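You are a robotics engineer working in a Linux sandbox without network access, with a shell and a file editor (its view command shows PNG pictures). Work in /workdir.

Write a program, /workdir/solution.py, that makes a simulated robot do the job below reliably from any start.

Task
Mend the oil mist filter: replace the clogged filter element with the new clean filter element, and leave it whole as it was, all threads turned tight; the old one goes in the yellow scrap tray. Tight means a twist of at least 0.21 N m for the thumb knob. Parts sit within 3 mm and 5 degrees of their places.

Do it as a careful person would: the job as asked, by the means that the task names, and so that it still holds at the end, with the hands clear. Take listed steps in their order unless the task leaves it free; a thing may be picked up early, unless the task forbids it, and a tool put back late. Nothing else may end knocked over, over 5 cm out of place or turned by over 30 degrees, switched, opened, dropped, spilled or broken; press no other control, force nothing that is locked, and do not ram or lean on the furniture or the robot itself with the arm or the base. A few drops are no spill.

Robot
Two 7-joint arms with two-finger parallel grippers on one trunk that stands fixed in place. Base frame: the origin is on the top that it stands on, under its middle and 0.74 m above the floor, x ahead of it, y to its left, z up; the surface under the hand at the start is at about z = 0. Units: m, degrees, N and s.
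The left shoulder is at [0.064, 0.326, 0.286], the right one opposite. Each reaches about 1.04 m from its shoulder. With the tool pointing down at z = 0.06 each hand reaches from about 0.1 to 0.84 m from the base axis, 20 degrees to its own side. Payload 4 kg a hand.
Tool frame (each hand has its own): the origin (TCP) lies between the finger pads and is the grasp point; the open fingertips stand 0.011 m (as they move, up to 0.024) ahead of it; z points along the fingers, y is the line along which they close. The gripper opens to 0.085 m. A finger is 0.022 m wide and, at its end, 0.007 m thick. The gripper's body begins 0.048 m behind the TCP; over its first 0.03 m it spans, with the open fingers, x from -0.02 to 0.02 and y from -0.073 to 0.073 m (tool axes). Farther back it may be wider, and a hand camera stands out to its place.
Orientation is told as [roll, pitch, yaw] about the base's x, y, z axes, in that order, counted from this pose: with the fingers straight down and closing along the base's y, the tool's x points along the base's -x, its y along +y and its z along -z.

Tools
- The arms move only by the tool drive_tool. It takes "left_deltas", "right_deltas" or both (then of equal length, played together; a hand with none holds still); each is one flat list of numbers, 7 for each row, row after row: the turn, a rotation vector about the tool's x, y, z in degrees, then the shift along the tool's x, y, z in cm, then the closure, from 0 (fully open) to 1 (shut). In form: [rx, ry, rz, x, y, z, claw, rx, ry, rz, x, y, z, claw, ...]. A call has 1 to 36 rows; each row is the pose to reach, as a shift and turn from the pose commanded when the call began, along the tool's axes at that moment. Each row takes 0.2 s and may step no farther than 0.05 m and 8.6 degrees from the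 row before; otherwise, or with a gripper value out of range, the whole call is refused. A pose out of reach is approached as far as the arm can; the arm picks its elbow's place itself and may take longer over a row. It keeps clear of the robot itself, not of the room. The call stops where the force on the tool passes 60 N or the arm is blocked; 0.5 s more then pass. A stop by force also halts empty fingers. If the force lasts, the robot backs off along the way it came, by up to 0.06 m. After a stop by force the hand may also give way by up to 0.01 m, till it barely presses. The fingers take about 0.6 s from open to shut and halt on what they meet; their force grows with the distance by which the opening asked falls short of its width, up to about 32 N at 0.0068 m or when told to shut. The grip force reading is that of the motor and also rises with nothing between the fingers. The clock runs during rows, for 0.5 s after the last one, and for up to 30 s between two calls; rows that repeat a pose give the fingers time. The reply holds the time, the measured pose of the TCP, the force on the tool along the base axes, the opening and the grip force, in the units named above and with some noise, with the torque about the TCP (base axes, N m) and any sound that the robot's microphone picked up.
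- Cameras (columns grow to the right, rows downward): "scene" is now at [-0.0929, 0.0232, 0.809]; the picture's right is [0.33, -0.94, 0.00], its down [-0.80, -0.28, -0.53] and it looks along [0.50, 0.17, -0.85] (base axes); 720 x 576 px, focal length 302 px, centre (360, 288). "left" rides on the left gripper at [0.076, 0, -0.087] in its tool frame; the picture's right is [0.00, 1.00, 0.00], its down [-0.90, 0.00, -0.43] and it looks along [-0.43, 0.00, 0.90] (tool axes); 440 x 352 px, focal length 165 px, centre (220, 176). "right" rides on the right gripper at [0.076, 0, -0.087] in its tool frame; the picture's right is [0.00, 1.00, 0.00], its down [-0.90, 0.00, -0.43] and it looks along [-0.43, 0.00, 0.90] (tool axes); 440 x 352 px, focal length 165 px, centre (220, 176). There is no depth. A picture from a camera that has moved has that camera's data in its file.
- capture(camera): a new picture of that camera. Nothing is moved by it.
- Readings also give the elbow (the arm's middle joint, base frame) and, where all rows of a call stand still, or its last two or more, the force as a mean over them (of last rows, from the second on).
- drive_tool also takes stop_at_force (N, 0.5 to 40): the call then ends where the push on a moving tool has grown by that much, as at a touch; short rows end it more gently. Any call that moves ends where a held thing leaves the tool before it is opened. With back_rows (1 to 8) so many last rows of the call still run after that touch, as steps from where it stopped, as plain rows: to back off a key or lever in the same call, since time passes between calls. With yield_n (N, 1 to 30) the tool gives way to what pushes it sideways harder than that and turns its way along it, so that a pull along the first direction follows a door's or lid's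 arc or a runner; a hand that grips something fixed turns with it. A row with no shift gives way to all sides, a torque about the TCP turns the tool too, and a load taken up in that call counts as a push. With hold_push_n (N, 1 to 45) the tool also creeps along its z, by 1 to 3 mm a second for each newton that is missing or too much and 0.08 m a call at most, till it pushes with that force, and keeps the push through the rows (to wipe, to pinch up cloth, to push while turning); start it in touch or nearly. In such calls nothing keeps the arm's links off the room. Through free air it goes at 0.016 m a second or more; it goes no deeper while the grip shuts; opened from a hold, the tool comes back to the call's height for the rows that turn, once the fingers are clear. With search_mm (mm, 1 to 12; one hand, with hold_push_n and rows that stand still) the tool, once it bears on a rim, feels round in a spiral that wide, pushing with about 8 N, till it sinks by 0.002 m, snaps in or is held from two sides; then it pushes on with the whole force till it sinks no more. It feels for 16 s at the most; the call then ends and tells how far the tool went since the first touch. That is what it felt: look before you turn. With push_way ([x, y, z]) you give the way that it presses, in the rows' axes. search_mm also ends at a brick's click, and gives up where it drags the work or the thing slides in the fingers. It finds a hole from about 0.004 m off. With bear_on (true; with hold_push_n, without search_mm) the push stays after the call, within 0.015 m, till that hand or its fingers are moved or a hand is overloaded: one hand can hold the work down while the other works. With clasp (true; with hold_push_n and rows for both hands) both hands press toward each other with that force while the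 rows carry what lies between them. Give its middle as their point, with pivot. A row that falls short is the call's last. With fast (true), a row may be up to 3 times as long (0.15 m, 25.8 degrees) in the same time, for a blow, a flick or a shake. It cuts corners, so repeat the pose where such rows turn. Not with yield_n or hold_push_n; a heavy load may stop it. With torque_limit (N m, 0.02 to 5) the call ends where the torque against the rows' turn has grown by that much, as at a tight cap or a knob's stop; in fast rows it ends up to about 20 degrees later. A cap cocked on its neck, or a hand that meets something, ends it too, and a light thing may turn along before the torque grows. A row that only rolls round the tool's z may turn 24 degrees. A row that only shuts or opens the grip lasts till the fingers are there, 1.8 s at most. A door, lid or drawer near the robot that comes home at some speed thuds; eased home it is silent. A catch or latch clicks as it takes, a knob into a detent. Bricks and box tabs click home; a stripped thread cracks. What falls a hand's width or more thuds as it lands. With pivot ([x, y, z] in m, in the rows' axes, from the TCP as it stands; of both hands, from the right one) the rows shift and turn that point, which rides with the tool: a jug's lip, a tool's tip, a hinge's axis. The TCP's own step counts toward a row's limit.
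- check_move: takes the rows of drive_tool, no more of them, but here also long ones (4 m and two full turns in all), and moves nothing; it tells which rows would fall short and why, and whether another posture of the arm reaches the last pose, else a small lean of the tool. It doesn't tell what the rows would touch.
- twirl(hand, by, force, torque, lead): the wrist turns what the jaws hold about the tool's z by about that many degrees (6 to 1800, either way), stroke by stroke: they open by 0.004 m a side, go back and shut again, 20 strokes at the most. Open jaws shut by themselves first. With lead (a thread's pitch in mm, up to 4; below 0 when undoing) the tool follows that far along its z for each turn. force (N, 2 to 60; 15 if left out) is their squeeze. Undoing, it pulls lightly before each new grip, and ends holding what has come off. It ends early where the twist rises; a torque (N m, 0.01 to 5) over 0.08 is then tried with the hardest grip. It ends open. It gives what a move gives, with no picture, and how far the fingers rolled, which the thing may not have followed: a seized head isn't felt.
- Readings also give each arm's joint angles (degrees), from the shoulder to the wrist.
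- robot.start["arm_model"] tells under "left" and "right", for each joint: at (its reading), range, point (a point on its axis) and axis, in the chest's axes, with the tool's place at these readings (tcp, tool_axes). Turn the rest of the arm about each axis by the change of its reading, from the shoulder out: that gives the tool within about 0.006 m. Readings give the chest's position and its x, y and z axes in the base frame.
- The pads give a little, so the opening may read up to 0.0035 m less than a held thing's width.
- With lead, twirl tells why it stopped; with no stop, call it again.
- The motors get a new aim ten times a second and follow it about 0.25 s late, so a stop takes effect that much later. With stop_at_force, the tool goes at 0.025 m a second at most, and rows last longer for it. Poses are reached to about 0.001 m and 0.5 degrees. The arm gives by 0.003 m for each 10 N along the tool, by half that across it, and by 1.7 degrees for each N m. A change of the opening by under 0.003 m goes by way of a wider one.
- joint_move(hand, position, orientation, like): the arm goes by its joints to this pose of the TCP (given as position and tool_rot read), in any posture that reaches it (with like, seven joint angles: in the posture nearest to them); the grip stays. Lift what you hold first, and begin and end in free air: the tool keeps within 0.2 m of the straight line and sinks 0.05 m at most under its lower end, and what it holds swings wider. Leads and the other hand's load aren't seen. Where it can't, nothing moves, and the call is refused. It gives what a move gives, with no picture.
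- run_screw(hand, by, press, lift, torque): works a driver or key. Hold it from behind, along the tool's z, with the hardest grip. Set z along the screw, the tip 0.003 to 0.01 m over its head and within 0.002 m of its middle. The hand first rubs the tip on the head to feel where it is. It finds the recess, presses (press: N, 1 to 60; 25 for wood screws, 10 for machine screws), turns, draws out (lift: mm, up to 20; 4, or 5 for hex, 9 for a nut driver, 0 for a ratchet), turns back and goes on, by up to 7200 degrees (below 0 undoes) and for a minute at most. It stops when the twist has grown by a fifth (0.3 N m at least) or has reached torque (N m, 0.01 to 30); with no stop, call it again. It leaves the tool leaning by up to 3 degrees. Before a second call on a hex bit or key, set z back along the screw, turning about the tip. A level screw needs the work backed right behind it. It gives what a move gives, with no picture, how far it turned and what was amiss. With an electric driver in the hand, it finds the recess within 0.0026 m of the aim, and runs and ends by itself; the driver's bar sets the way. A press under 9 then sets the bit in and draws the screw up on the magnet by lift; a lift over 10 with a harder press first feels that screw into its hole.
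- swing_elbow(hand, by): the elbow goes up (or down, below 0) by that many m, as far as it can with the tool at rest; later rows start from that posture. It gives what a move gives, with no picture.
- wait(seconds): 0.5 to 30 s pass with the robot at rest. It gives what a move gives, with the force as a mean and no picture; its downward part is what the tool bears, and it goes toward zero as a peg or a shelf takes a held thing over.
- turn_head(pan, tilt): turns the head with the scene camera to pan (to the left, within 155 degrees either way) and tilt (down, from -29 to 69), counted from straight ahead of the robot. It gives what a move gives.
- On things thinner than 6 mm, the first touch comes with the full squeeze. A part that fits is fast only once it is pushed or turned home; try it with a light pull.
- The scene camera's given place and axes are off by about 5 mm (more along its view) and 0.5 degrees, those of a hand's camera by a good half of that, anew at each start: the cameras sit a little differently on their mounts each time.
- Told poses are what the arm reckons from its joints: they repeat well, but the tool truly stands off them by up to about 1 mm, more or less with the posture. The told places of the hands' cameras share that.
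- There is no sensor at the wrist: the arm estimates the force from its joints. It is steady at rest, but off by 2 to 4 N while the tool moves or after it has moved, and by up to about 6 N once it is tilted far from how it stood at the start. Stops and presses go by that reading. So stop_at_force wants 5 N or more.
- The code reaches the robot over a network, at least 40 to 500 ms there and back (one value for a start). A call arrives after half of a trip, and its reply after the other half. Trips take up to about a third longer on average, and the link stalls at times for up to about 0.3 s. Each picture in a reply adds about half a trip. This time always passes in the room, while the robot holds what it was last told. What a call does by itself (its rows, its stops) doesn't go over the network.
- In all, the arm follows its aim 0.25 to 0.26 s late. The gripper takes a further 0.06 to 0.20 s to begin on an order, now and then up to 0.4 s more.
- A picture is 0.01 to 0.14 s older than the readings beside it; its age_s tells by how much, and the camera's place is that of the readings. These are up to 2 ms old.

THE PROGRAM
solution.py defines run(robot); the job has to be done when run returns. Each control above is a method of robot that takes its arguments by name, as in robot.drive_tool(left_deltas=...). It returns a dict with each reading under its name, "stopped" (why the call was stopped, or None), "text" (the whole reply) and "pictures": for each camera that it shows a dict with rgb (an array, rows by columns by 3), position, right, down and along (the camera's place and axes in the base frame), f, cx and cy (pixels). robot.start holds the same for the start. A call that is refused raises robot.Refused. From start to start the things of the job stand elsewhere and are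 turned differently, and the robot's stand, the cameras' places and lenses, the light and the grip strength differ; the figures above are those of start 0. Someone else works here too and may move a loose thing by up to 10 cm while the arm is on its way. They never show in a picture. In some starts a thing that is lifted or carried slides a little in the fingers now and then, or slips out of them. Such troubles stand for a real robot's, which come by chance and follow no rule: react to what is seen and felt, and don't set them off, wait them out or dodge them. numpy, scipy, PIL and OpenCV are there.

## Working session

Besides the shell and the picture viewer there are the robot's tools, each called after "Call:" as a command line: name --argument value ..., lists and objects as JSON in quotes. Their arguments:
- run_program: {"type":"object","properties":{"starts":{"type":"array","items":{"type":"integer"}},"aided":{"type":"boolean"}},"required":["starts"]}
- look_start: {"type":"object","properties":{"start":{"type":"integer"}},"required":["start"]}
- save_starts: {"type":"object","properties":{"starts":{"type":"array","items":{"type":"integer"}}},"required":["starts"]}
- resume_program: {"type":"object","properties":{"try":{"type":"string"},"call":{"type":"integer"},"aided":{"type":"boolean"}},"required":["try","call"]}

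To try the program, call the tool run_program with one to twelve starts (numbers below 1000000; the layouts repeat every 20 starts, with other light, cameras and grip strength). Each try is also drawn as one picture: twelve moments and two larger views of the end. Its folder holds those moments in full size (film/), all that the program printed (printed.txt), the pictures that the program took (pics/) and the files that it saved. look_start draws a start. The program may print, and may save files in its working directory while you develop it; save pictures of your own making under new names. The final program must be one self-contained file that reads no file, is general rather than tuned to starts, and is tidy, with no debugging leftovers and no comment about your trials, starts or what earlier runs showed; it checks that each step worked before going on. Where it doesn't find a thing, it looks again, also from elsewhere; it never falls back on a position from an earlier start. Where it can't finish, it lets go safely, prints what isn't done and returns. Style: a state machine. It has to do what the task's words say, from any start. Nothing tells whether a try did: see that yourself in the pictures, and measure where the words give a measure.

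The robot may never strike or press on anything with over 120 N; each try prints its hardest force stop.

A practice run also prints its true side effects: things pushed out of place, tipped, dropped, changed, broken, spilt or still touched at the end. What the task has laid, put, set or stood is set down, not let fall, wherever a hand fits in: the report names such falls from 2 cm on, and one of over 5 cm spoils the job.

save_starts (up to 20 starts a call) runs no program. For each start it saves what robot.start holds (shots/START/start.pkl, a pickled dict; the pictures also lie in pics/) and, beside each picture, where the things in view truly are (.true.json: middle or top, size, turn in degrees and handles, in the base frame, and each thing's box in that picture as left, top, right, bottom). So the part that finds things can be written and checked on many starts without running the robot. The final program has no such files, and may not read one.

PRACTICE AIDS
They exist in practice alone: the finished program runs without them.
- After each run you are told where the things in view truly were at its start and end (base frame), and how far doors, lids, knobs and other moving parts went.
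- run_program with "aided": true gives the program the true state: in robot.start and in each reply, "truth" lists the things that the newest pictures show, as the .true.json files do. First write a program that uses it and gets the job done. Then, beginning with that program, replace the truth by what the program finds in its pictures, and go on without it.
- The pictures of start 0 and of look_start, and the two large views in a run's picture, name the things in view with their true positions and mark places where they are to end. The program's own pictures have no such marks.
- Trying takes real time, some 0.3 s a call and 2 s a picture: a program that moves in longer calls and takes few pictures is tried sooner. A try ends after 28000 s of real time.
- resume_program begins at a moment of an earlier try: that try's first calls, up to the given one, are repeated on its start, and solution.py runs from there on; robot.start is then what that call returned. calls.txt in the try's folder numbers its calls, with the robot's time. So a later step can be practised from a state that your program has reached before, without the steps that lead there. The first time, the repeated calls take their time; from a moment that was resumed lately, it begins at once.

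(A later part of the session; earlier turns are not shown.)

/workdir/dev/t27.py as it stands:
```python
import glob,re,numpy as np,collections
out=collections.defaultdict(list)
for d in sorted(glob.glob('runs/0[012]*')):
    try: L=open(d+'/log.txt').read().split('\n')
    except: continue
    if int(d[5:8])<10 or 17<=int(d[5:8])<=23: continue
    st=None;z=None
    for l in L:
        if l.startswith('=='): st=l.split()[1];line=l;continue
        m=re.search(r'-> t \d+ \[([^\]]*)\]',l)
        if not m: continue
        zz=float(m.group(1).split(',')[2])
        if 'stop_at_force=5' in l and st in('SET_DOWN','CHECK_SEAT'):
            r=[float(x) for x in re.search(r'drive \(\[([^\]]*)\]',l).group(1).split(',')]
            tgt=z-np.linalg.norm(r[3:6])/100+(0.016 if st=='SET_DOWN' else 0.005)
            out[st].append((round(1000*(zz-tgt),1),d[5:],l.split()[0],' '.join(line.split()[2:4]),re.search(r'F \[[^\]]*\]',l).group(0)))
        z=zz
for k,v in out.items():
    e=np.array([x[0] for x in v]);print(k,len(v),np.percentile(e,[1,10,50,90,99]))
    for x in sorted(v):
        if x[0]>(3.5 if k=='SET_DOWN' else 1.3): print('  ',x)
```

Call:
run_program --starts '[95,94,112,113,114,115,116,117,118,119,121,122]' --aided true

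```text
start 95: the program ran to its end; ended at 783 s after 338 calls; force stops 0; side effects: none; picture: runs/025_start95/film.png
truly, at the start (base frame, m): filter stand middle [0.333, 0.059, 0.073], turned -6.0 degrees; clean filter element middle [0.239, 0.196, 0.028], turned 157.0 degrees; filter housing middle [0.333, 0.059, 0.078], turned -6.0 degrees; charcoal disc middle [0.333, 0.059, 0.124], turned -6.0 degrees; vent hood middle [0.333, 0.059, 0.131], turned -6.0 degrees; thumb knob middle [0.333, 0.059, 0.146], turned -6.0 degrees; scrap tray top [0.367, -0.19, 0.004], turned -101.0 degrees; yellow scrap tray middle [0.367, -0.19, 0.015], turned -101.0 degrees; filter leaflet middle [0.597, 0.115, 0.133], turned -91.0 degrees; spares board middle [0.318, 0.381, 0.008], turned -128.0 degrees
truly, at the end (base frame, m): filter stand middle [0.333, 0.059, 0.073], turned -6.0 degrees; clean filter element middle [0.333, 0.059, 0.074], turned 140.0 degrees; filter housing middle [0.333, 0.059, 0.078], turned -6.0 degrees; charcoal disc middle [0.333, 0.059, 0.124], turned -6.0 degrees; vent hood middle [0.333, 0.059, 0.131], turned -6.0 degrees; thumb knob middle [0.333, 0.059, 0.146], turned -97.0 degrees; clogged filter element middle [0.363, -0.193, 0.032], turned -37.0 degrees; scrap tray top [0.367, -0.19, 0.004], turned -101.0 degrees; yellow scrap tray middle [0.367, -0.19, 0.015], turned -101.0 degrees; spares board middle [0.318, 0.381, 0.008], turned -128.0 degrees
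The filter is whole and tight, with the clean element; the old one is in the tray.
338 calls 970 s: survey calibrate remap search study approach | approach unscrew lift set_down | S S S S S M M M M M agl mount tighten check_seat | approach | finish

start 94: the program ran to its end; ended at 822 s after 399 calls; force stops 0; side effects: none; picture: runs/025_start94/film.png
truly, at the start (base frame, m): filter stand middle [0.221, 0.312, 0.073], turned -153.0 degrees; clean filter element middle [0.243, 0.559, 0.043], turned 55.0 degrees; filter housing middle [0.221, 0.312, 0.078], turned -153.0 degrees; charcoal disc middle [0.221, 0.312, 0.124], turned -153.0 degrees; vent hood middle [0.221, 0.312, 0.131], turned -153.0 degrees; thumb knob middle [0.221, 0.312, 0.146], turned -153.0 degrees; scrap tray top [0.272, -0.025, 0.004], turned -80.0 degrees; yellow scrap tray middle [0.272, -0.025, 0.015], turned -80.0 degrees; filter leaflet middle [0.499, 0.257, 0.133], turned -81.0 degrees; spares board middle [0.275, 0.535, 0.008], turned -85.0 degrees
truly, at the end (base frame, m): filter stand middle [0.221, 0.312, 0.073], turned -153.0 degrees; clean filter element middle [0.222, 0.313, 0.074], turned -15.0 degrees; filter housing middle [0.222, 0.312, 0.078], turned -152.0 degrees; vent hood middle [0.222, 0.313, 0.131], turned -148.0 degrees; thumb knob middle [0.221, 0.312, 0.146], turned 169.0 degrees; clogged filter element middle [0.266, -0.027, 0.032], turned -172.0 degrees; scrap tray top [0.272, -0.025, 0.004], turned -80.0 degrees; spares board middle [0.275, 0.535, 0.008], turned -85.0 degrees; yellow scrap tray middle [0.272, -0.025, 0.015], turned -80.0 degrees
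The filter is whole and tight, with the clean element; the old one is in the tray.
399 calls 997 s: survey calibrate remap search study S approach unscrew lift set_down | S S S S S M M M M M agl mount tighten check_seat | approach | finish

start 112: the program ran to its end; ended at 907 s after 411 calls; force stops 0; side effects: none; picture: runs/025_start112/film.png
truly, at the start (base frame, m): filter stand middle [0.212, 0.084, 0.073], turned -75.0 degrees; clean filter element middle [0.269, 0.48, 0.028], turned 170.0 degrees; filter housing middle [0.212, 0.084, 0.078], turned -75.0 degrees; vent hood middle [0.212, 0.084, 0.131], turned -75.0 degrees; thumb knob middle [0.212, 0.084, 0.146], turned -75.0 degrees; scrap tray top [0.278, -0.143, 0.004], turned -94.0 degrees; yellow scrap tray middle [0.278, -0.143, 0.015], turned -94.0 degrees; filter leaflet middle [0.575, 0.114, 0.133], turned -89.0 degrees; spares board middle [0.248, 0.362, 0.008], turned -84.0 degrees
truly, at the end (base frame, m): filter stand middle [0.212, 0.084, 0.073], turned -75.0 degrees; clean filter element middle [0.212, 0.084, 0.074], turned 97.0 degrees; filter housing middle [0.212, 0.084, 0.078], turned 136.0 degrees; charcoal disc middle [0.212, 0.085, 0.124], turned -74.0 degrees; vent hood middle [0.212, 0.085, 0.131], turned -74.0 degrees; thumb knob middle [0.212, 0.084, 0.146], turned -171.0 degrees; clogged filter element middle [0.277, -0.143, 0.032], turned -103.0 degrees; scrap tray top [0.277, -0.143, 0.004], turned -93.0 degrees; yellow scrap tray middle [0.277, -0.143, 0.015], turned -93.0 degrees; spares board middle [0.248, 0.362, 0.008], turned -84.0 degrees; filter leaflet middle [0.575, 0.114, 0.133], turned -89.0 degrees
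In set_down: a part left the fingers
The filter is whole and tight, with the clean element; the old one is in the tray.
411 calls 1020 s: survey calibrate remap search study S approach unscrew lift set_down | S S agl set_down recover study search study agl turn_up set_down | S S M M M M M agl mount tighten check_seat | approach | finish

start 113: the program ran to its end; ended at 835 s after 395 calls; force stops 0; side effects: none; picture: runs/025_start113/film.png
truly, at the start (base frame, m): filter stand middle [0.371, 0.191, 0.073], turned -100.0 degrees; clean filter element middle [0.234, 0.323, 0.028], turned -13.0 degrees; filter housing middle [0.371, 0.191, 0.078], turned -100.0 degrees; vent hood middle [0.371, 0.191, 0.131], turned -100.0 degrees; thumb knob middle [0.371, 0.191, 0.146], turned -100.0 degrees; scrap tray top [0.343, -0.156, 0.004], turned -69.0 degrees; filter leaflet middle [0.604, 0.087, 0.133], turned -97.0 degrees; yellow scrap tray middle [0.343, -0.156, 0.015], turned -69.0 degrees; spares board middle [0.335, 0.42, 0.008], turned -94.0 degrees
truly, at the end (base frame, m): filter stand middle [0.371, 0.191, 0.073], turned -100.0 degrees; clean filter element middle [0.371, 0.191, 0.074], turned 56.0 degrees; filter housing middle [0.371, 0.191, 0.078], turned -101.0 degrees; vent hood middle [0.371, 0.191, 0.131], turned -174.0 degrees; thumb knob middle [0.371, 0.191, 0.146], turned -180.0 degrees; clogged filter element middle [0.343, -0.153, 0.032], turned -128.0 degrees; scrap tray top [0.343, -0.156, 0.004], turned -69.0 degrees; yellow scrap tray middle [0.343, -0.156, 0.015], turned -69.0 degrees; spares board middle [0.335, 0.42, 0.008], turned -94.0 degrees; filter leaflet middle [0.604, 0.087, 0.133],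 turned -97.0 degrees
In lift: a part left the fingers
In set_down: a part left the fingers
In lift: a part left the fingers
The filter is whole and tight, with the clean element; the old one is in the tray.
395 calls 1008 s: survey calibrate remap search study approach | approach unscrew lift set_down | agl recover study agl set_down recover study S S S S S approach study M M M M agl recover study M agl mount tighten check_seat | approach | finish

start 114: the program ran to its end; ended at 867 s after 409 calls; force stops 0; side effects: none; picture: runs/025_start114/film.png
truly, at the start (base frame, m): filter stand middle [0.221, 0.312, 0.073], turned -153.0 degrees; clean filter element middle [0.243, 0.559, 0.043], turned 55.0 degrees; filter housing middle [0.221, 0.312, 0.078], turned -153.0 degrees; charcoal disc middle [0.221, 0.312, 0.124], turned -153.0 degrees; vent hood middle [0.221, 0.312, 0.131], turned -153.0 degrees; thumb knob middle [0.221, 0.312, 0.146], turned -153.0 degrees; scrap tray top [0.272, -0.025, 0.004], turned -80.0 degrees; filter leaflet middle [0.499, 0.257, 0.133], turned -81.0 degrees; yellow scrap tray middle [0.272, -0.025, 0.015], turned -80.0 degrees; spares board middle [0.275, 0.535, 0.008], turned -85.0 degrees
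truly, at the end (base frame, m): filter stand middle [0.221, 0.312, 0.073], turned -153.0 degrees; clean filter element middle [0.222, 0.312, 0.074], turned -19.0 degrees; filter housing middle [0.221, 0.313, 0.078], turned -153.0 degrees; vent hood middle [0.221, 0.312, 0.131], turned -154.0 degrees; thumb knob middle [0.221, 0.312, 0.146], turned 166.0 degrees; clogged filter element middle [0.268, -0.025, 0.032], turned -172.0 degrees; scrap tray top [0.272, -0.025, 0.004], turned -80.0 degrees; spares board middle [0.275, 0.535, 0.008], turned -85.0 degrees; yellow scrap tray middle [0.272, -0.025, 0.015], turned -80.0 degrees
In set_down: a part left the fingers
The filter is whole and tight, with the clean element; the old one is in the tray.
409 calls 1021 s: survey calibrate remap search study S approach unscrew lift set_down | S agl set_down recover study approach | S S S M M M M M agl mount tighten check_seat | approach | finish

start 115: the program ran to its end; ended at 681 s after 334 calls; force stops 0; side effects: none; picture: runs/025_start115/film.png
truly, at the start (base frame, m): filter stand middle [0.333, 0.059, 0.073], turned -6.0 degrees; clean filter element middle [0.239, 0.196, 0.028], turned 157.0 degrees; filter housing middle [0.333, 0.059, 0.078], turned -6.0 degrees; charcoal disc middle [0.333, 0.059, 0.124], turned -6.0 degrees; vent hood middle [0.333, 0.059, 0.131], turned -6.0 degrees; thumb knob middle [0.333, 0.059, 0.146], turned -6.0 degrees; scrap tray top [0.368, -0.19, 0.004], turned -101.0 degrees; yellow scrap tray middle [0.368, -0.19, 0.015], turned -101.0 degrees; filter leaflet middle [0.597, 0.115, 0.133], turned -91.0 degrees; spares board middle [0.318, 0.381, 0.008], turned -128.0 degrees
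truly, at the end (base frame, m): filter stand middle [0.333, 0.059, 0.073], turned -6.0 degrees; filter housing middle [0.333, 0.06, 0.078], turned -6.0 degrees; charcoal disc middle [0.333, 0.059, 0.124], turned -6.0 degrees; vent hood middle [0.333, 0.059, 0.131], turned -6.0 degrees; thumb knob middle [0.333, 0.059, 0.146], turned -77.0 degrees; clogged filter element middle [0.364, -0.19, 0.032], turned -37.0 degrees; scrap tray top [0.368, -0.19, 0.004], turned -101.0 degrees; yellow scrap tray middle [0.368, -0.19, 0.015], turned -101.0 degrees; spares board middle [0.318, 0.381, 0.008], turned -128.0 degrees
The filter is whole and tight, with the clean element; the old one is in the tray.
334 calls 877 s: survey calibrate remap search study approach | approach unscrew lift set_down | S S S S S M M M M M agl mount tighten check_seat | approach | finish

start 116: the program ran to its end; ended at 775 s after 364 calls; force stops 0; side effects: none; picture: runs/025_start116/film.png
truly, at the start (base frame, m): filter stand middle [0.244, 0.15, 0.073], turned -144.0 degrees; clean filter element middle [0.389, 0.388, 0.028], turned 95.0 degrees; filter housing middle [0.244, 0.15, 0.078], turned -144.0 degrees; vent hood middle [0.244, 0.15, 0.131], turned -144.0 degrees; thumb knob middle [0.244, 0.15, 0.146], turned -144.0 degrees; scrap tray top [0.348, -0.089, 0.004], turned -114.0 degrees; yellow scrap tray middle [0.348, -0.089, 0.015], turned -114.0 degrees; filter leaflet middle [0.617, 0.19, 0.133], turned -88.0 degrees; spares board middle [0.331, 0.512, 0.008], turned -84.0 degrees
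truly, at the end (base frame, m): filter stand middle [0.244, 0.15, 0.073], turned -144.0 degrees; clean filter element middle [0.243, 0.151, 0.074], turned 63.0 degrees; filter housing middle [0.244, 0.151, 0.078], turned -145.0 degrees; vent hood middle [0.243, 0.151, 0.131], turned -144.0 degrees; thumb knob middle [0.244, 0.15, 0.146], turned 126.0 degrees; clogged filter element middle [0.344, -0.09, 0.032], turned -174.0 degrees; scrap tray top [0.348, -0.089, 0.004], turned -114.0 degrees; spares board middle [0.331, 0.512, 0.008], turned -84.0 degrees; yellow scrap tray middle [0.348, -0.089, 0.015], turned -114.0 degrees
The filter is whole and tight, with the clean element; the old one is in the tray.
364 calls 893 s: survey calibrate remap search study S approach unscrew lift set_down | S S S S S M M M M M agl mount tighten check_seat | approach | finish

start 117: the program ran to its end; ended at 769 s after 363 calls; force stops 0; side effects: none; picture: runs/025_start117/film.png
truly, at the start (base frame, m): filter stand middle [0.227, 0.169, 0.073], turned -109.0 degrees; clean filter element middle [0.231, 0.392, 0.028], turned 3.0 degrees; filter housing middle [0.227, 0.169, 0.078], turned -109.0 degrees; vent hood middle [0.227, 0.169, 0.131], turned -109.0 degrees; thumb knob middle [0.227, 0.169, 0.146], turned -109.0 degrees; scrap tray top [0.254, -0.082, 0.004], turned -90.0 degrees; yellow scrap tray middle [0.254, -0.082, 0.015], turned -90.0 degrees; filter leaflet middle [0.558, 0.235, 0.133], turned -93.0 degrees; spares board middle [0.27, 0.507, 0.008], turned -96.0 degrees
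truly, at the end (base frame, m): filter stand middle [0.227, 0.169, 0.073], turned -108.0 degrees; clean filter element middle [0.227, 0.17, 0.074], turned -2.0 degrees; filter housing middle [0.227, 0.17, 0.078], turned -108.0 degrees; charcoal disc middle [0.228, 0.169, 0.124], turned -108.0 degrees; vent hood middle [0.227, 0.169, 0.131], turned -108.0 degrees; thumb knob middle [0.227, 0.169, 0.146], turned 172.0 degrees; clogged filter element middle [0.259, -0.082, 0.032], turned -129.0 degrees; scrap tray top [0.254, -0.082, 0.004], turned -90.0 degrees; spares board middle [0.27, 0.507, 0.008], turned -96.0 degrees; yellow scrap tray middle [0.254, -0.082, 0.015], turned -90.0 degrees
The filter is whole and tight, with the clean element; the old one is in the tray.
363 calls 950 s: survey calibrate remap search study S approach unscrew lift set_down | S S S S S M M M M M agl mount tighten check_seat | approach | finish

start 118: the program ran to its end; ended at 751 s after 366 calls; force stops 0; side effects: none; picture: runs/025_start118/film.png
truly, at the start (base frame, m): filter stand middle [0.36, 0.225, 0.073], turned -52.0 degrees; clean filter element middle [0.388, 0.391, 0.043], turned -115.0 degrees; filter housing middle [0.36, 0.225, 0.078], turned -52.0 degrees; charcoal disc middle [0.36, 0.225, 0.124], turned -52.0 degrees; vent hood middle [0.36, 0.225, 0.131], turned -52.0 degrees; thumb knob middle [0.36, 0.225, 0.146], turned -52.0 degrees; scrap tray top [0.309, -0.087, 0.004], turned -101.0 degrees; filter leaflet middle [0.589, 0.177, 0.133], turned -93.0 degrees; yellow scrap tray middle [0.309, -0.087, 0.015], turned -101.0 degrees; spares board middle [0.365, 0.429, 0.008], turned -71.0 degrees
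truly, at the end (base frame, m): filter stand middle [0.36, 0.225, 0.073], turned -52.0 degrees; clean filter element middle [0.361, 0.225, 0.074], turned 131.0 degrees; filter housing middle [0.361, 0.226, 0.078], turned -57.0 degrees; vent hood middle [0.361, 0.224, 0.131], turned -52.0 degrees; thumb knob middle [0.36, 0.225, 0.146], turned -120.0 degrees; clogged filter element middle [0.303, -0.09, 0.032], turned -68.0 degrees; scrap tray top [0.309, -0.087, 0.004], turned -101.0 degrees; yellow scrap tray middle [0.309, -0.087, 0.015], turned -101.0 degrees; spares board middle [0.365, 0.429, 0.008], turned -71.0 degrees
The filter is whole and tight, with the clean element; the old one is in the tray.
366 calls 925 s: survey calibrate remap search study S approach unscrew lift set_down | S S S S S M M M approach study M M agl mount tighten check_seat | approach | finish

start 119: the program ran to its end; ended at 699 s after 360 calls; force stops 0; side effects: none; picture: runs/025_start119/film.png
truly, at the start (base frame, m): filter stand middle [0.246, 0.08, 0.073], turned -91.0 degrees; clean filter element middle [0.278, 0.375, 0.043], turned 128.0 degrees; filter housing middle [0.246, 0.08, 0.078], turned -91.0 degrees; charcoal disc middle [0.246, 0.08, 0.124], turned -91.0 degrees; vent hood middle [0.246, 0.08, 0.131], turned -91.0 degrees; thumb knob middle [0.246, 0.08, 0.146], turned -91.0 degrees; scrap tray top [0.292, -0.176, 0.004], turned -86.0 degrees; filter leaflet middle [0.532, 0.139, 0.133], turned -85.0 degrees; yellow scrap tray middle [0.292, -0.176, 0.015], turned -86.0 degrees; spares board middle [0.251, 0.406, 0.008], turned -90.0 degrees
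truly, at the end (base frame, m): filter stand middle [0.246, 0.081, 0.073], turned -91.0 degrees; clean filter element middle [0.246, 0.081, 0.074], turned 120.0 degrees; filter housing middle [0.245, 0.081, 0.078], turned -91.0 degrees; charcoal disc middle [0.245, 0.08, 0.124], turned -101.0 degrees; vent hood middle [0.246, 0.08, 0.131], turned -91.0 degrees; thumb knob middle [0.246, 0.081, 0.146], turned -174.0 degrees; clogged filter element middle [0.294, -0.172, 0.032], turned -123.0 degrees; scrap tray top [0.292, -0.176, 0.004], turned -86.0 degrees; yellow scrap tray middle [0.292, -0.176, 0.015], turned -86.0 degrees; spares board middle [0.251, 0.406, 0.008], turned -90.0 degrees; filter leaflet middle [0.532, 0.139, 0.133], turned -85.0 degrees
The filter is whole and tight, with the clean element; the old one is in the tray.
360 calls 837 s: survey calibrate remap search study S approach unscrew lift set_down | S S S S S M M M M M agl mount tighten check_seat | approach | finish

start 121: the program ran to its end; ended at 784 s after 372 calls; force stops 0; side effects: none; picture: runs/025_start121/film.png
truly, at the start (base frame, m): filter stand middle [0.246, 0.137, 0.073], turned -144.0 degrees; clean filter element middle [0.376, 0.346, 0.02], turned -107.0 degrees; filter housing middle [0.246, 0.137, 0.078], turned -144.0 degrees; charcoal disc middle [0.246, 0.137, 0.124], turned -144.0 degrees; vent hood middle [0.246, 0.137, 0.131], turned -144.0 degrees; thumb knob middle [0.246, 0.137, 0.146], turned -144.0 degrees; scrap tray top [0.322, -0.096, 0.004], turned -117.0 degrees; yellow scrap tray middle [0.322, -0.096, 0.015], turned -117.0 degrees; filter leaflet middle [0.569, 0.182, 0.133], turned -92.0 degrees; spares board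 middle [0.277, 0.402, 0.008], turned -102.0 degrees
truly, at the end (base frame, m): filter stand middle [0.246, 0.137, 0.073], turned -145.0 degrees; clean filter element middle [0.246, 0.137, 0.074], turned -7.0 degrees; filter housing middle [0.247, 0.137, 0.078], turned -145.0 degrees; vent hood middle [0.247, 0.137, 0.131], turned -145.0 degrees; thumb knob middle [0.246, 0.137, 0.146], turned 122.0 degrees; clogged filter element middle [0.324, -0.098, 0.032], turned -171.0 degrees; scrap tray top [0.322, -0.096, 0.004], turned -117.0 degrees; yellow scrap tray middle [0.322, -0.096, 0.015], turned -117.0 degrees; spares board middle [0.277, 0.402, 0.008], turned -102.0 degrees
The filter is whole and tight, with the clean element; the old one is in the tray.
372 calls 934 s: survey calibrate remap search study agl turn_up set_down | approach unscrew lift set_down | S S S S S M M M M M agl mount tighten check_seat | approach | finish

start 122: the program ran to its end; ended at 755 s after 370 calls; force stops 0; side effects: none; picture: runs/025_start122/film.png
truly, at the start (base frame, m): filter stand middle [0.194, 0.116, 0.073], turned -62.0 degrees; clean filter element middle [0.299, 0.448, 0.043], turned -43.0 degrees; filter housing middle [0.194, 0.116, 0.078], turned -62.0 degrees; charcoal disc middle [0.194, 0.116, 0.124], turned -62.0 degrees; vent hood middle [0.194, 0.116, 0.131], turned -62.0 degrees; thumb knob middle [0.194, 0.116, 0.146], turned -62.0 degrees; scrap tray top [0.342, -0.137, 0.004], turned -101.0 degrees; yellow scrap tray middle [0.342, -0.137, 0.015], turned -101.0 degrees; filter leaflet middle [0.582, 0.078, 0.133], turned -90.0 degrees; spares board middle [0.339, 0.399, 0.008], turned -102.0 degrees
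truly, at the end (base frame, m): filter stand middle [0.194, 0.116, 0.073], turned -62.0 degrees; clean filter element middle [0.194, 0.115, 0.074], turned -132.0 degrees; filter housing middle [0.195, 0.116, 0.078], turned -66.0 degrees; vent hood middle [0.195, 0.116, 0.131], turned -62.0 degrees; thumb knob middle [0.194, 0.116, 0.146], turned -149.0 degrees; clogged filter element middle [0.341, -0.142, 0.032], turned -101.0 degrees; scrap tray top [0.342, -0.137, 0.004], turned -101.0 degrees; yellow scrap tray middle [0.342, -0.137, 0.015], turned -101.0 degrees; spares board middle [0.339, 0.399, 0.008], turned -102.0 degrees; filter leaflet middle [0.582, 0.078, 0.133], turned -90.0 degrees
The filter is whole and tight, with the clean element; the old one is in the tray.
370 calls 919 s: survey calibrate remap search study S approach unscrew lift set_down | S S S S S M M M M approach M agl mount tighten check_seat | approach study approach | finish
```

View /workdir/runs/025_start112/film.png

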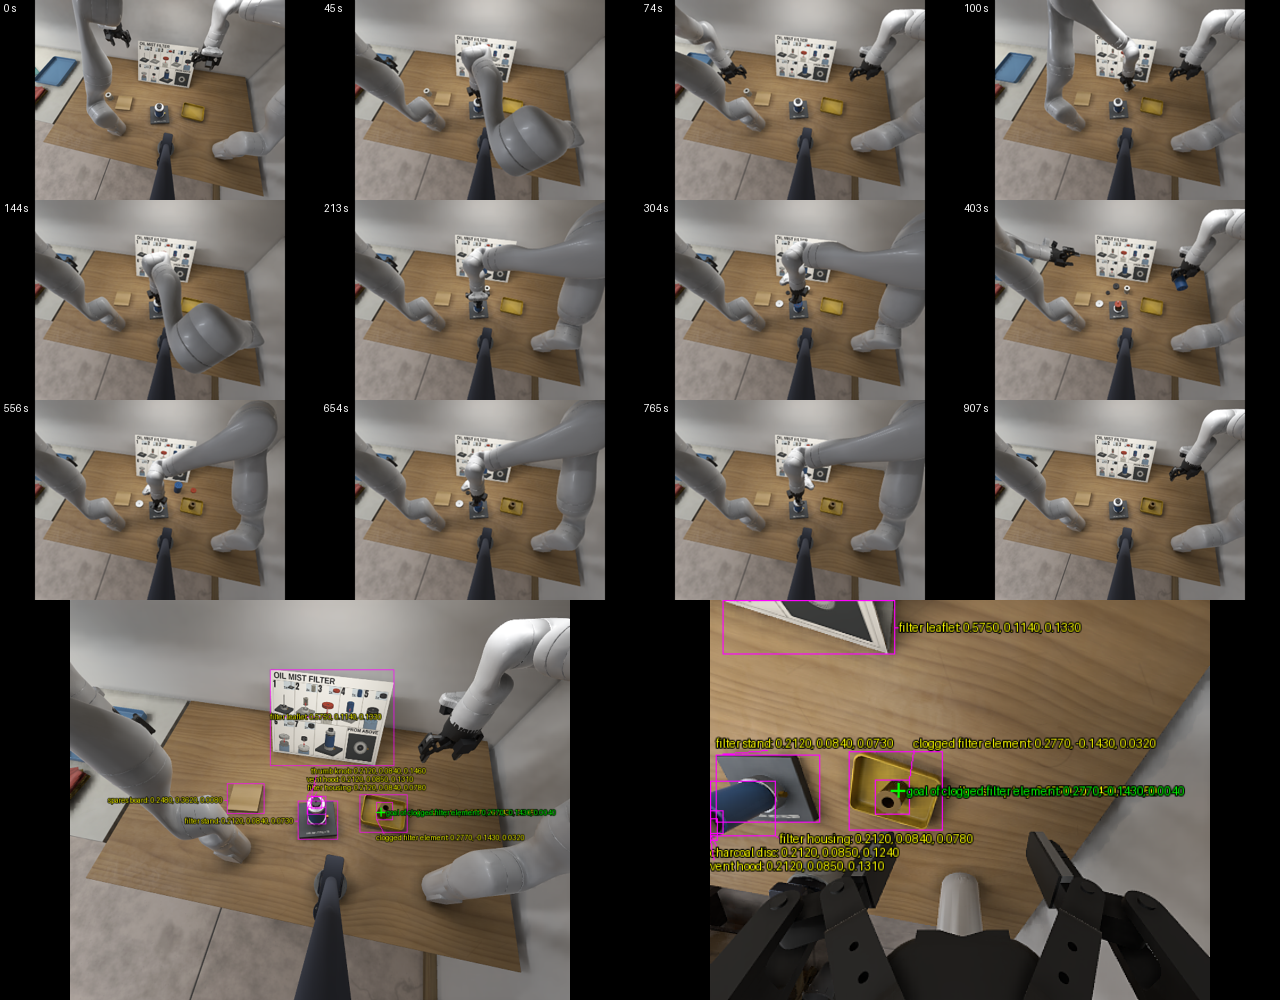

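```bash
cd /workdir; python dev/t27.py | grep -E "025|SET|CHECK"; for d in runs/025*; do awk -v d=$d '/^==/{st=$2; n=0} /stop_at_force=5/{n++; if (prev && (st=="SET_DOWN"||st=="CHECK_SEAT")) print d, st, $1} {prev=($0 ~ /stop_at_force=5/)}' $d/log.txt; done
```

```text
SET_DOWN 621 [-4.4  -2.9   0.    1.1  10.46]
CHECK_SEAT 415 [-0.6 -0.2  0.1  0.7  1. ]
runs/025_start112 SET_DOWN 203
runs/025_start121 SET_DOWN 61
runs/025_start94 SET_DOWN 208
```

Call:
run_program --starts '[120,123,124,125,126,127,128,129,130,131,132,133]' --aided true

```text
start 120: the program ran to its end; ended at 763 s after 353 calls; force stops 0; side effects: none; picture: runs/026_start120/film.png
truly, at the start (base frame, m): filter stand middle [0.258, 0.086, 0.073], turned -46.0 degrees; clean filter element middle [0.408, 0.378, 0.028], turned -168.0 degrees; filter housing middle [0.258, 0.086, 0.078], turned -46.0 degrees; charcoal disc middle [0.258, 0.086, 0.124], turned -46.0 degrees; vent hood middle [0.258, 0.086, 0.131], turned -46.0 degrees; thumb knob middle [0.258, 0.086, 0.146], turned -46.0 degrees; scrap tray top [0.361, -0.146, 0.004], turned -103.0 degrees; yellow scrap tray middle [0.361, -0.146, 0.015], turned -103.0 degrees; filter leaflet middle [0.594, 0.138, 0.133], turned -96.0 degrees; spares board middle [0.309, 0.406, 0.008], turned -56.0 degrees
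truly, at the end (base frame, m): filter stand middle [0.258, 0.086, 0.073], turned -46.0 degrees; clean filter element middle [0.258, 0.087, 0.074], turned -166.0 degrees; filter housing middle [0.258, 0.086, 0.078], turned -46.0 degrees; vent hood middle [0.258, 0.086, 0.131], turned -46.0 degrees; thumb knob middle [0.258, 0.086, 0.146], turned -125.0 degrees; clogged filter element middle [0.357, -0.152, 0.032], turned -80.0 degrees; scrap tray top [0.361, -0.146, 0.004], turned -103.0 degrees; yellow scrap tray middle [0.361, -0.146, 0.015], turned -103.0 degrees; spares board middle [0.309, 0.406, 0.008], turned -56.0 degrees
The filter is whole and tight, with the clean element; the old one is in the tray.
353 calls 947 s: survey calibrate remap search study S approach unscrew lift set_down | S S S S S M M M M M agl mount tighten check_seat | approach | finish

start 123: the program ran to its end; ended at 691 s after 338 calls; force stops 0; side effects: none; picture: runs/026_start123/film.png
truly, at the start (base frame, m): filter stand middle [0.239, 0.078, 0.073], turned -30.0 degrees; clean filter element middle [0.256, 0.322, 0.028], turned 55.0 degrees; filter housing middle [0.239, 0.078, 0.078], turned -30.0 degrees; charcoal disc middle [0.239, 0.078, 0.124], turned -30.0 degrees; vent hood middle [0.239, 0.078, 0.131], turned -30.0 degrees; thumb knob middle [0.239, 0.078, 0.146], turned -30.0 degrees; scrap tray top [0.205, -0.149, 0.004], turned -100.0 degrees; filter leaflet middle [0.503, 0.195, 0.133], turned -83.0 degrees; yellow scrap tray middle [0.205, -0.149, 0.015], turned -100.0 degrees; spares board middle [0.231, 0.453, 0.008], turned -74.0 degrees
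truly, at the end (base frame, m): filter stand middle [0.239, 0.078, 0.073], turned -30.0 degrees; clean filter element middle [0.239, 0.079, 0.074], turned 49.0 degrees; filter housing middle [0.24, 0.078, 0.078], turned -36.0 degrees; charcoal disc middle [0.24, 0.078, 0.124], turned -31.0 degrees; vent hood middle [0.239, 0.078, 0.131], turned -30.0 degrees; thumb knob middle [0.239, 0.078, 0.146], turned -113.0 degrees; clogged filter element middle [0.209, -0.126, 0.032], turned -42.0 degrees; scrap tray top [0.205, -0.149, 0.004], turned -100.0 degrees; spares board middle [0.231, 0.453, 0.008], turned -74.0 degrees; yellow scrap tray middle [0.205, -0.149, 0.015], turned -100.0 degrees
The filter is whole and tight, with the clean element; the old one is in the tray.
338 calls 939 s: survey calibrate remap search study approach | approach unscrew lift set_down | S S S S S M M M M M agl mount tighten check_seat | approach | finish

start 124: the program ran to its end; ended at 883 s after 384 calls; force stops 0; side effects: none; picture: runs/026_start124/film.png
truly, at the start (base frame, m): filter stand middle [0.306, 0.116, 0.073], turned -87.0 degrees; clean filter element middle [0.214, 0.401, 0.028], turned -70.0 degrees; filter housing middle [0.306, 0.116, 0.078], turned -87.0 degrees; charcoal disc middle [0.306, 0.116, 0.124], turned -87.0 degrees; vent hood middle [0.306, 0.116, 0.131], turned -87.0 degrees; thumb knob middle [0.306, 0.116, 0.146], turned -87.0 degrees; scrap tray top [0.361, -0.086, 0.004], turned -114.0 degrees; yellow scrap tray middle [0.361, -0.086, 0.015], turned -114.0 degrees; filter leaflet middle [0.599, 0.212, 0.133], turned -93.0 degrees
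truly, at the end (base frame, m): filter stand middle [0.306, 0.116, 0.073], turned -87.0 degrees; clean filter element middle [0.307, 0.117, 0.074], turned -132.0 degrees; filter housing middle [0.305, 0.116, 0.078], turned -85.0 degrees; charcoal disc middle [0.306, 0.116, 0.124], turned -88.0 degrees; vent hood middle [0.306, 0.116, 0.131], turned -88.0 degrees; thumb knob middle [0.306, 0.116, 0.146], turned -178.0 degrees; clogged filter element middle [0.359, -0.086, 0.032], turned -109.0 degrees; scrap tray top [0.361, -0.086, 0.004], turned -114.0 degrees; spares board middle [0.302, 0.478, 0.008], turned -94.0 degrees; yellow scrap tray middle [0.361, -0.086, 0.015], turned -114.0 degrees
The filter is whole and tight, with the clean element; the old one is in the tray.
384 calls 1099 s: survey calibrate remap search study approach study S approach unscrew lift set_down | S S S S S M M M M M agl mount tighten mount tighten check_seat | approach | finish

start 125: the program ran to its end; ended at 753 s after 337 calls; force stops 0; side effects: none; picture: runs/026_start125/film.png
truly, at the start (base frame, m): filter stand middle [0.219, 0.067, 0.073], turned -64.0 degrees; clean filter element middle [0.325, 0.221, 0.028], turned -88.0 degrees; filter housing middle [0.219, 0.067, 0.078], turned -64.0 degrees; vent hood middle [0.219, 0.067, 0.131], turned -64.0 degrees; thumb knob middle [0.219, 0.067, 0.146], turned -64.0 degrees; scrap tray top [0.294, -0.164, 0.004], turned -104.0 degrees; filter leaflet middle [0.536, 0.126, 0.133], turned -86.0 degrees; spares board middle [0.305, 0.364, 0.008], turned -70.0 degrees; yellow scrap tray middle [0.294, -0.164, 0.015], turned -104.0 degrees
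truly, at the end (base frame, m): filter stand middle [0.219, 0.067, 0.073], turned -64.0 degrees; clean filter element middle [0.22, 0.067, 0.074], turned -85.0 degrees; filter housing middle [0.22, 0.067, 0.078], turned -64.0 degrees; charcoal disc middle [0.22, 0.068, 0.124], turned -44.0 degrees; vent hood middle [0.22, 0.068, 0.131], turned -64.0 degrees; thumb knob middle [0.219, 0.067, 0.146], turned -148.0 degrees; clogged filter element middle [0.292, -0.163, 0.032], turned -98.0 degrees; scrap tray top [0.294, -0.164, 0.004], turned -104.0 degrees; yellow scrap tray middle [0.294, -0.164, 0.015], turned -104.0 degrees; spares board middle [0.305, 0.364, 0.008], turned -70.0 degrees; filter leaflet middle [0.536, 0.126, 0.133], turned -86.0 degrees
The filter is whole and tight, with the clean element; the old one is in the tray.
337 calls 983 s: survey calibrate remap search study approach | approach unscrew lift set_down | S S S S S M M M M M agl mount tighten check_seat | approach | finish

start 126: the program ran to its end; ended at 823 s after 352 calls; force stops 0; side effects: none; picture: runs/026_start126/film.png
truly, at the start (base frame, m): filter stand middle [0.343, 0.25, 0.073], turned -95.0 degrees; clean filter element middle [0.332, 0.448, 0.028], turned 12.0 degrees; filter housing middle [0.343, 0.25, 0.078], turned -95.0 degrees; charcoal disc middle [0.343, 0.25, 0.124], turned -95.0 degrees; vent hood middle [0.343, 0.25, 0.131], turned -95.0 degrees; thumb knob middle [0.343, 0.25, 0.146], turned -95.0 degrees; scrap tray top [0.372, -0.064, 0.004], turned -121.0 degrees; yellow scrap tray middle [0.372, -0.064, 0.015], turned -121.0 degrees; spares board middle [0.308, 0.56, 0.008], turned -83.0 degrees; filter leaflet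 middle [0.586, 0.304, 0.133], turned -93.0 degrees
truly, at the end (base frame, m): filter stand middle [0.343, 0.25, 0.073], turned -95.0 degrees; clean filter element middle [0.343, 0.251, 0.074], turned -43.0 degrees; filter housing middle [0.343, 0.251, 0.078], turned -95.0 degrees; charcoal disc middle [0.343, 0.251, 0.124], turned -99.0 degrees; vent hood middle [0.343, 0.251, 0.131], turned -95.0 degrees; thumb knob middle [0.343, 0.25, 0.146], turned -176.0 degrees; clogged filter element middle [0.372, -0.067, 0.032], turned -119.0 degrees; scrap tray top [0.372, -0.064, 0.004], turned -121.0 degrees; spares board middle [0.308, 0.56, 0.008], turned -83.0 degrees; yellow scrap tray middle [0.372, -0.064, 0.015], turned -121.0 degrees
The filter is whole and tight, with the clean element; the old one is in the tray.
352 calls 1023 s: survey calibrate remap search study S approach unscrew lift set_down | S S S S S M M M M M agl mount tighten check_seat | approach | finish

start 127: the program ran to its end; ended at 716 s after 362 calls; force stops 0; side effects: none; picture: runs/026_start127/film.png
truly, at the start (base frame, m): filter stand middle [0.239, 0.161, 0.073], turned -82.0 degrees; clean filter element middle [0.271, 0.387, 0.043], turned 150.0 degrees; filter housing middle [0.239, 0.161, 0.078], turned -82.0 degrees; charcoal disc middle [0.239, 0.161, 0.124], turned -82.0 degrees; vent hood middle [0.239, 0.161, 0.131], turned -82.0 degrees; thumb knob middle [0.239, 0.161, 0.146], turned -82.0 degrees; scrap tray top [0.289, -0.177, 0.004], turned -52.0 degrees; filter leaflet middle [0.543, 0.117, 0.133], turned -84.0 degrees; yellow scrap tray middle [0.289, -0.177, 0.015], turned -52.0 degrees; spares board middle [0.301, 0.357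, 0.008], turned -79.0 degrees
truly, at the end (base frame, m): filter stand middle [0.239, 0.161, 0.073], turned -82.0 degrees; clean filter element middle [0.239, 0.161, 0.074], turned 126.0 degrees; filter housing middle [0.239, 0.161, 0.078], turned -76.0 degrees; charcoal disc middle [0.24, 0.161, 0.124], turned -82.0 degrees; vent hood middle [0.239, 0.16, 0.131], turned -82.0 degrees; thumb knob middle [0.239, 0.161, 0.146], turned -172.0 degrees; clogged filter element middle [0.292, -0.176, 0.032], turned -118.0 degrees; scrap tray top [0.289, -0.177, 0.004], turned -52.0 degrees; yellow scrap tray middle [0.289, -0.177, 0.015], turned -52.0 degrees; spares board middle [0.301, 0.357, 0.008], turned -79.0 degrees; filter leaflet middle [0.543, 0.117, 0.133], turned -84.0 degrees
The filter is whole and tight, with the clean element; the old one is in the tray.
362 calls 972 s: survey calibrate remap search study S approach unscrew lift set_down | S S S S S M M M M M agl mount tighten check_seat | approach | finish

start 128: the program ran to its end; ended at 730 s after 361 calls; force stops 0; side effects: none; picture: runs/026_start128/film.png
truly, at the start (base frame, m): filter stand middle [0.236, 0.19, 0.073], turned -136.0 degrees; clean filter element middle [0.349, 0.458, 0.028], turned 95.0 degrees; filter housing middle [0.236, 0.19, 0.078], turned -136.0 degrees; charcoal disc middle [0.236, 0.19, 0.124], turned -136.0 degrees; vent hood middle [0.236, 0.19, 0.131], turned -136.0 degrees; thumb knob middle [0.236, 0.19, 0.146], turned -136.0 degrees; scrap tray top [0.322, -0.154, 0.004], turned -72.0 degrees; filter leaflet middle [0.603, 0.133, 0.133], turned -85.0 degrees; spares board middle [0.296, 0.383, 0.008], turned -64.0 degrees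; yellow scrap tray middle [0.322, -0.154, 0.015], turned -72.0 degrees
truly, at the end (base frame, m): filter stand middle [0.236, 0.191, 0.073], turned -136.0 degrees; clean filter element middle [0.237, 0.191, 0.074], turned 43.0 degrees; filter housing middle [0.237, 0.191, 0.078], turned -131.0 degrees; vent hood middle [0.236, 0.19, 0.131], turned -136.0 degrees; thumb knob middle [0.236, 0.191, 0.146], turned 144.0 degrees; clogged filter element middle [0.321, -0.161, 0.032], turned -174.0 degrees; scrap tray top [0.322, -0.154, 0.004], turned -72.0 degrees; yellow scrap tray middle [0.322, -0.154, 0.015], turned -72.0 degrees; spares board middle [0.296, 0.383, 0.008], turned -64.0 degrees
In set_down: a part left the fingers
In set_down: a part left the fingers
The filter is whole and tight, with the clean element; the old one is in the tray.
361 calls 953 s: survey calibrate remap search study S approach unscrew lift set_down | S agl set_down recover study approach | agl set_down recover study approach | S S M M M M M agl mount tighten check_seat | approach | finish

start 129: the program ran to its end; ended at 678 s after 335 calls; force stops 0; side effects: none; picture: runs/026_start129/film.png
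truly, at the start (base frame, m): filter stand middle [0.206, 0.034, 0.073], turned -69.0 degrees; clean filter element middle [0.15, 0.24, 0.028], turned -142.0 degrees; filter housing middle [0.206, 0.034, 0.078], turned -69.0 degrees; vent hood middle [0.206, 0.034, 0.131], turned -69.0 degrees; thumb knob middle [0.206, 0.034, 0.146], turned -69.0 degrees; scrap tray top [0.213, -0.165, 0.004], turned -90.0 degrees; filter leaflet middle [0.521, 0.077, 0.133], turned -90.0 degrees; yellow scrap tray middle [0.213, -0.165, 0.015], turned -90.0 degrees; spares board middle [0.274, 0.393, 0.008], turned -117.0 degrees
truly, at the end (base frame, m): filter stand middle [0.207, 0.034, 0.073], turned -69.0 degrees; filter housing middle [0.207, 0.033, 0.078], turned -69.0 degrees; charcoal disc middle [0.207, 0.033, 0.124], turned -68.0 degrees; vent hood middle [0.207, 0.034, 0.131], turned -69.0 degrees; thumb knob middle [0.207, 0.034, 0.146], turned -148.0 degrees; clogged filter element middle [0.231, -0.15, 0.032], turned -90.0 degrees; scrap tray top [0.213, -0.165, 0.004], turned -90.0 degrees; yellow scrap tray middle [0.213, -0.165, 0.015], turned -90.0 degrees; spares board middle [0.274, 0.393, 0.008], turned -117.0 degrees; filter leaflet middle [0.521, 0.077, 0.133], turned -90.0 degrees
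The filter is whole and tight, with the clean element; the old one is in the tray.
335 calls 925 s: survey calibrate remap search study approach | approach unscrew lift set_down | S S S S S M M M M M agl mount tighten check_seat | approach | finish

start 130: the program ran to its end; ended at 770 s after 399 calls; force stops 0; side effects: none; picture: runs/026_start130/film.png
truly, at the start (base frame, m): filter stand middle [0.227, 0.23, 0.073], turned -47.0 degrees; clean filter element middle [0.355, 0.472, 0.043], turned -118.0 degrees; filter housing middle [0.227, 0.23, 0.078], turned -47.0 degrees; charcoal disc middle [0.227, 0.23, 0.124], turned -47.0 degrees; vent hood middle [0.227, 0.23, 0.131], turned -47.0 degrees; thumb knob middle [0.227, 0.23, 0.146], turned -47.0 degrees; scrap tray top [0.309, -0.14, 0.004], turned -100.0 degrees; filter leaflet middle [0.602, 0.152, 0.133], turned -98.0 degrees; yellow scrap tray middle [0.309, -0.14, 0.015], turned -100.0 degrees; spares board middle [0.325, 0.45, 0.008], turned -77.0 degrees
truly, at the end (base frame, m): filter stand middle [0.227, 0.23, 0.073], turned -47.0 degrees; clean filter element middle [0.227, 0.23, 0.074], turned -157.0 degrees; filter housing middle [0.227, 0.231, 0.078], turned -46.0 degrees; vent hood middle [0.228, 0.23, 0.131], turned -47.0 degrees; thumb knob middle [0.227, 0.23, 0.146], turned -21.0 degrees; clogged filter element middle [0.296, -0.138, 0.032], turned -81.0 degrees; scrap tray top [0.309, -0.14, 0.004], turned -100.0 degrees; yellow scrap tray middle [0.309, -0.14, 0.015], turned -100.0 degrees; spares board middle [0.325, 0.45, 0.008], turned -77.0 degrees
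The filter is whole and tight, with the clean element; the old one is in the tray.
399 calls 1033 s: survey calibrate remap search study S approach unscrew lift set_down | S S S S S M M approach M M M agl mount tighten mount tighten check_seat | approach | finish

start 131: the program ran to its end; ended at 824 s after 358 calls; force stops 0; side effects: none; picture: runs/026_start131/film.png
truly, at the start (base frame, m): filter stand middle [0.274, 0.145, 0.073], turned -39.0 degrees; clean filter element middle [0.42, 0.417, 0.028], turned -80.0 degrees; filter housing middle [0.274, 0.145, 0.078], turned -39.0 degrees; vent hood middle [0.274, 0.145, 0.131], turned -39.0 degrees; thumb knob middle [0.274, 0.145, 0.146], turned -39.0 degrees; scrap tray top [0.339, -0.158, 0.004], turned -71.0 degrees; yellow scrap tray middle [0.339, -0.158, 0.015], turned -71.0 degrees; spares board middle [0.302, 0.413, 0.008], turned -108.0 degrees; filter leaflet middle [0.592, 0.146, 0.133], turned -98.0 degrees
truly, at the end (base frame, m): filter stand middle [0.274, 0.145, 0.073], turned -39.0 degrees; clean filter element middle [0.274, 0.146, 0.074], turned -125.0 degrees; filter housing middle [0.274, 0.144, 0.078], turned -38.0 degrees; vent hood middle [0.273, 0.144, 0.131], turned -37.0 degrees; thumb knob middle [0.274, 0.145, 0.146], turned -128.0 degrees; clogged filter element middle [0.342, -0.158, 0.032], turned -73.0 degrees; scrap tray top [0.339, -0.158, 0.004], turned -71.0 degrees; yellow scrap tray middle [0.339, -0.158, 0.015], turned -71.0 degrees; spares board middle [0.302, 0.413, 0.008], turned -108.0 degrees
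The filter is whole and tight, with the clean element; the old one is in the tray.
358 calls 995 s: survey calibrate remap search study S approach unscrew lift set_down | S S S S S M M M M M agl mount tighten check_seat | approach | finish

start 132: the program ran to its end; ended at 782 s after 361 calls; force stops 0; side effects: none; picture: runs/026_start132/film.png
truly, at the start (base frame, m): filter stand middle [0.212, 0.084, 0.073], turned -75.0 degrees; clean filter element middle [0.269, 0.48, 0.028], turned 170.0 degrees; filter housing middle [0.212, 0.084, 0.078], turned -75.0 degrees; vent hood middle [0.212, 0.084, 0.131], turned -75.0 degrees; thumb knob middle [0.212, 0.084, 0.146], turned -75.0 degrees; scrap tray top [0.278, -0.143, 0.004], turned -94.0 degrees; filter leaflet middle [0.575, 0.114, 0.133], turned -89.0 degrees; yellow scrap tray middle [0.278, -0.143, 0.015], turned -94.0 degrees; spares board middle [0.248, 0.362, 0.008], turned -84.0 degrees
truly, at the end (base frame, m): filter stand middle [0.212, 0.084, 0.073], turned -75.0 degrees; clean filter element middle [0.212, 0.085, 0.074], turned 116.0 degrees; filter housing middle [0.212, 0.084, 0.078], turned -75.0 degrees; charcoal disc middle [0.211, 0.085, 0.124], turned -75.0 degrees; vent hood middle [0.212, 0.085, 0.131], turned -74.0 degrees; thumb knob middle [0.212, 0.084, 0.146], turned -166.0 degrees; clogged filter element middle [0.281, -0.142, 0.032], turned -104.0 degrees; scrap tray top [0.278, -0.143, 0.004], turned -94.0 degrees; yellow scrap tray middle [0.278, -0.143, 0.015], turned -94.0 degrees; spares board middle [0.248, 0.362, 0.008], turned -84.0 degrees; filter leaflet middle [0.575, 0.114, 0.133], turned -89.0 degrees
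The filter is whole and tight, with the clean element; the old one is in the tray.
361 calls 1018 s: survey calibrate remap search study S approach unscrew lift set_down | S S S S S M M M M M agl mount tighten check_seat | approach | finish

start 133: the program ran to its end; ended at 779 s after 340 calls; force stops 0; side effects: none; picture: runs/026_start133/film.png
truly, at the start (base frame, m): filter stand middle [0.371, 0.191, 0.073], turned -100.0 degrees; clean filter element middle [0.234, 0.323, 0.028], turned -13.0 degrees; filter housing middle [0.371, 0.191, 0.078], turned -100.0 degrees; charcoal disc middle [0.371, 0.191, 0.124], turned -100.0 degrees; vent hood middle [0.371, 0.191, 0.131], turned -100.0 degrees; thumb knob middle [0.371, 0.191, 0.146], turned -100.0 degrees; scrap tray top [0.343, -0.156, 0.004], turned -69.0 degrees; yellow scrap tray middle [0.343, -0.156, 0.015], turned -69.0 degrees; filter leaflet middle [0.604, 0.087, 0.133], turned -97.0 degrees; spares board middle [0.335, 0.42, 0.008], turned -94.0 degrees
truly, at the end (base frame, m): filter stand middle [0.371, 0.191, 0.073], turned -100.0 degrees; clean filter element middle [0.372, 0.191, 0.074], turned -23.0 degrees; filter housing middle [0.372, 0.19, 0.078], turned -104.0 degrees; vent hood middle [0.372, 0.191, 0.131], turned -101.0 degrees; thumb knob middle [0.371, 0.191, 0.146], turned 179.0 degrees; clogged filter element middle [0.345, -0.155, 0.032], turned -128.0 degrees; scrap tray top [0.343, -0.156, 0.004], turned -69.0 degrees; yellow scrap tray middle [0.343, -0.156, 0.015], turned -69.0 degrees; spares board middle [0.335, 0.42, 0.008], turned -94.0 degrees; filter leaflet middle [0.604, 0.087, 0.133], turned -97.0 degrees
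The filter is whole and tight, with the clean element; the old one is in the tray.
340 calls 985 s: survey calibrate remap search study approach | approach unscrew lift set_down | S S S S S M M M M M agl mount tighten check_seat | approach | finish
```

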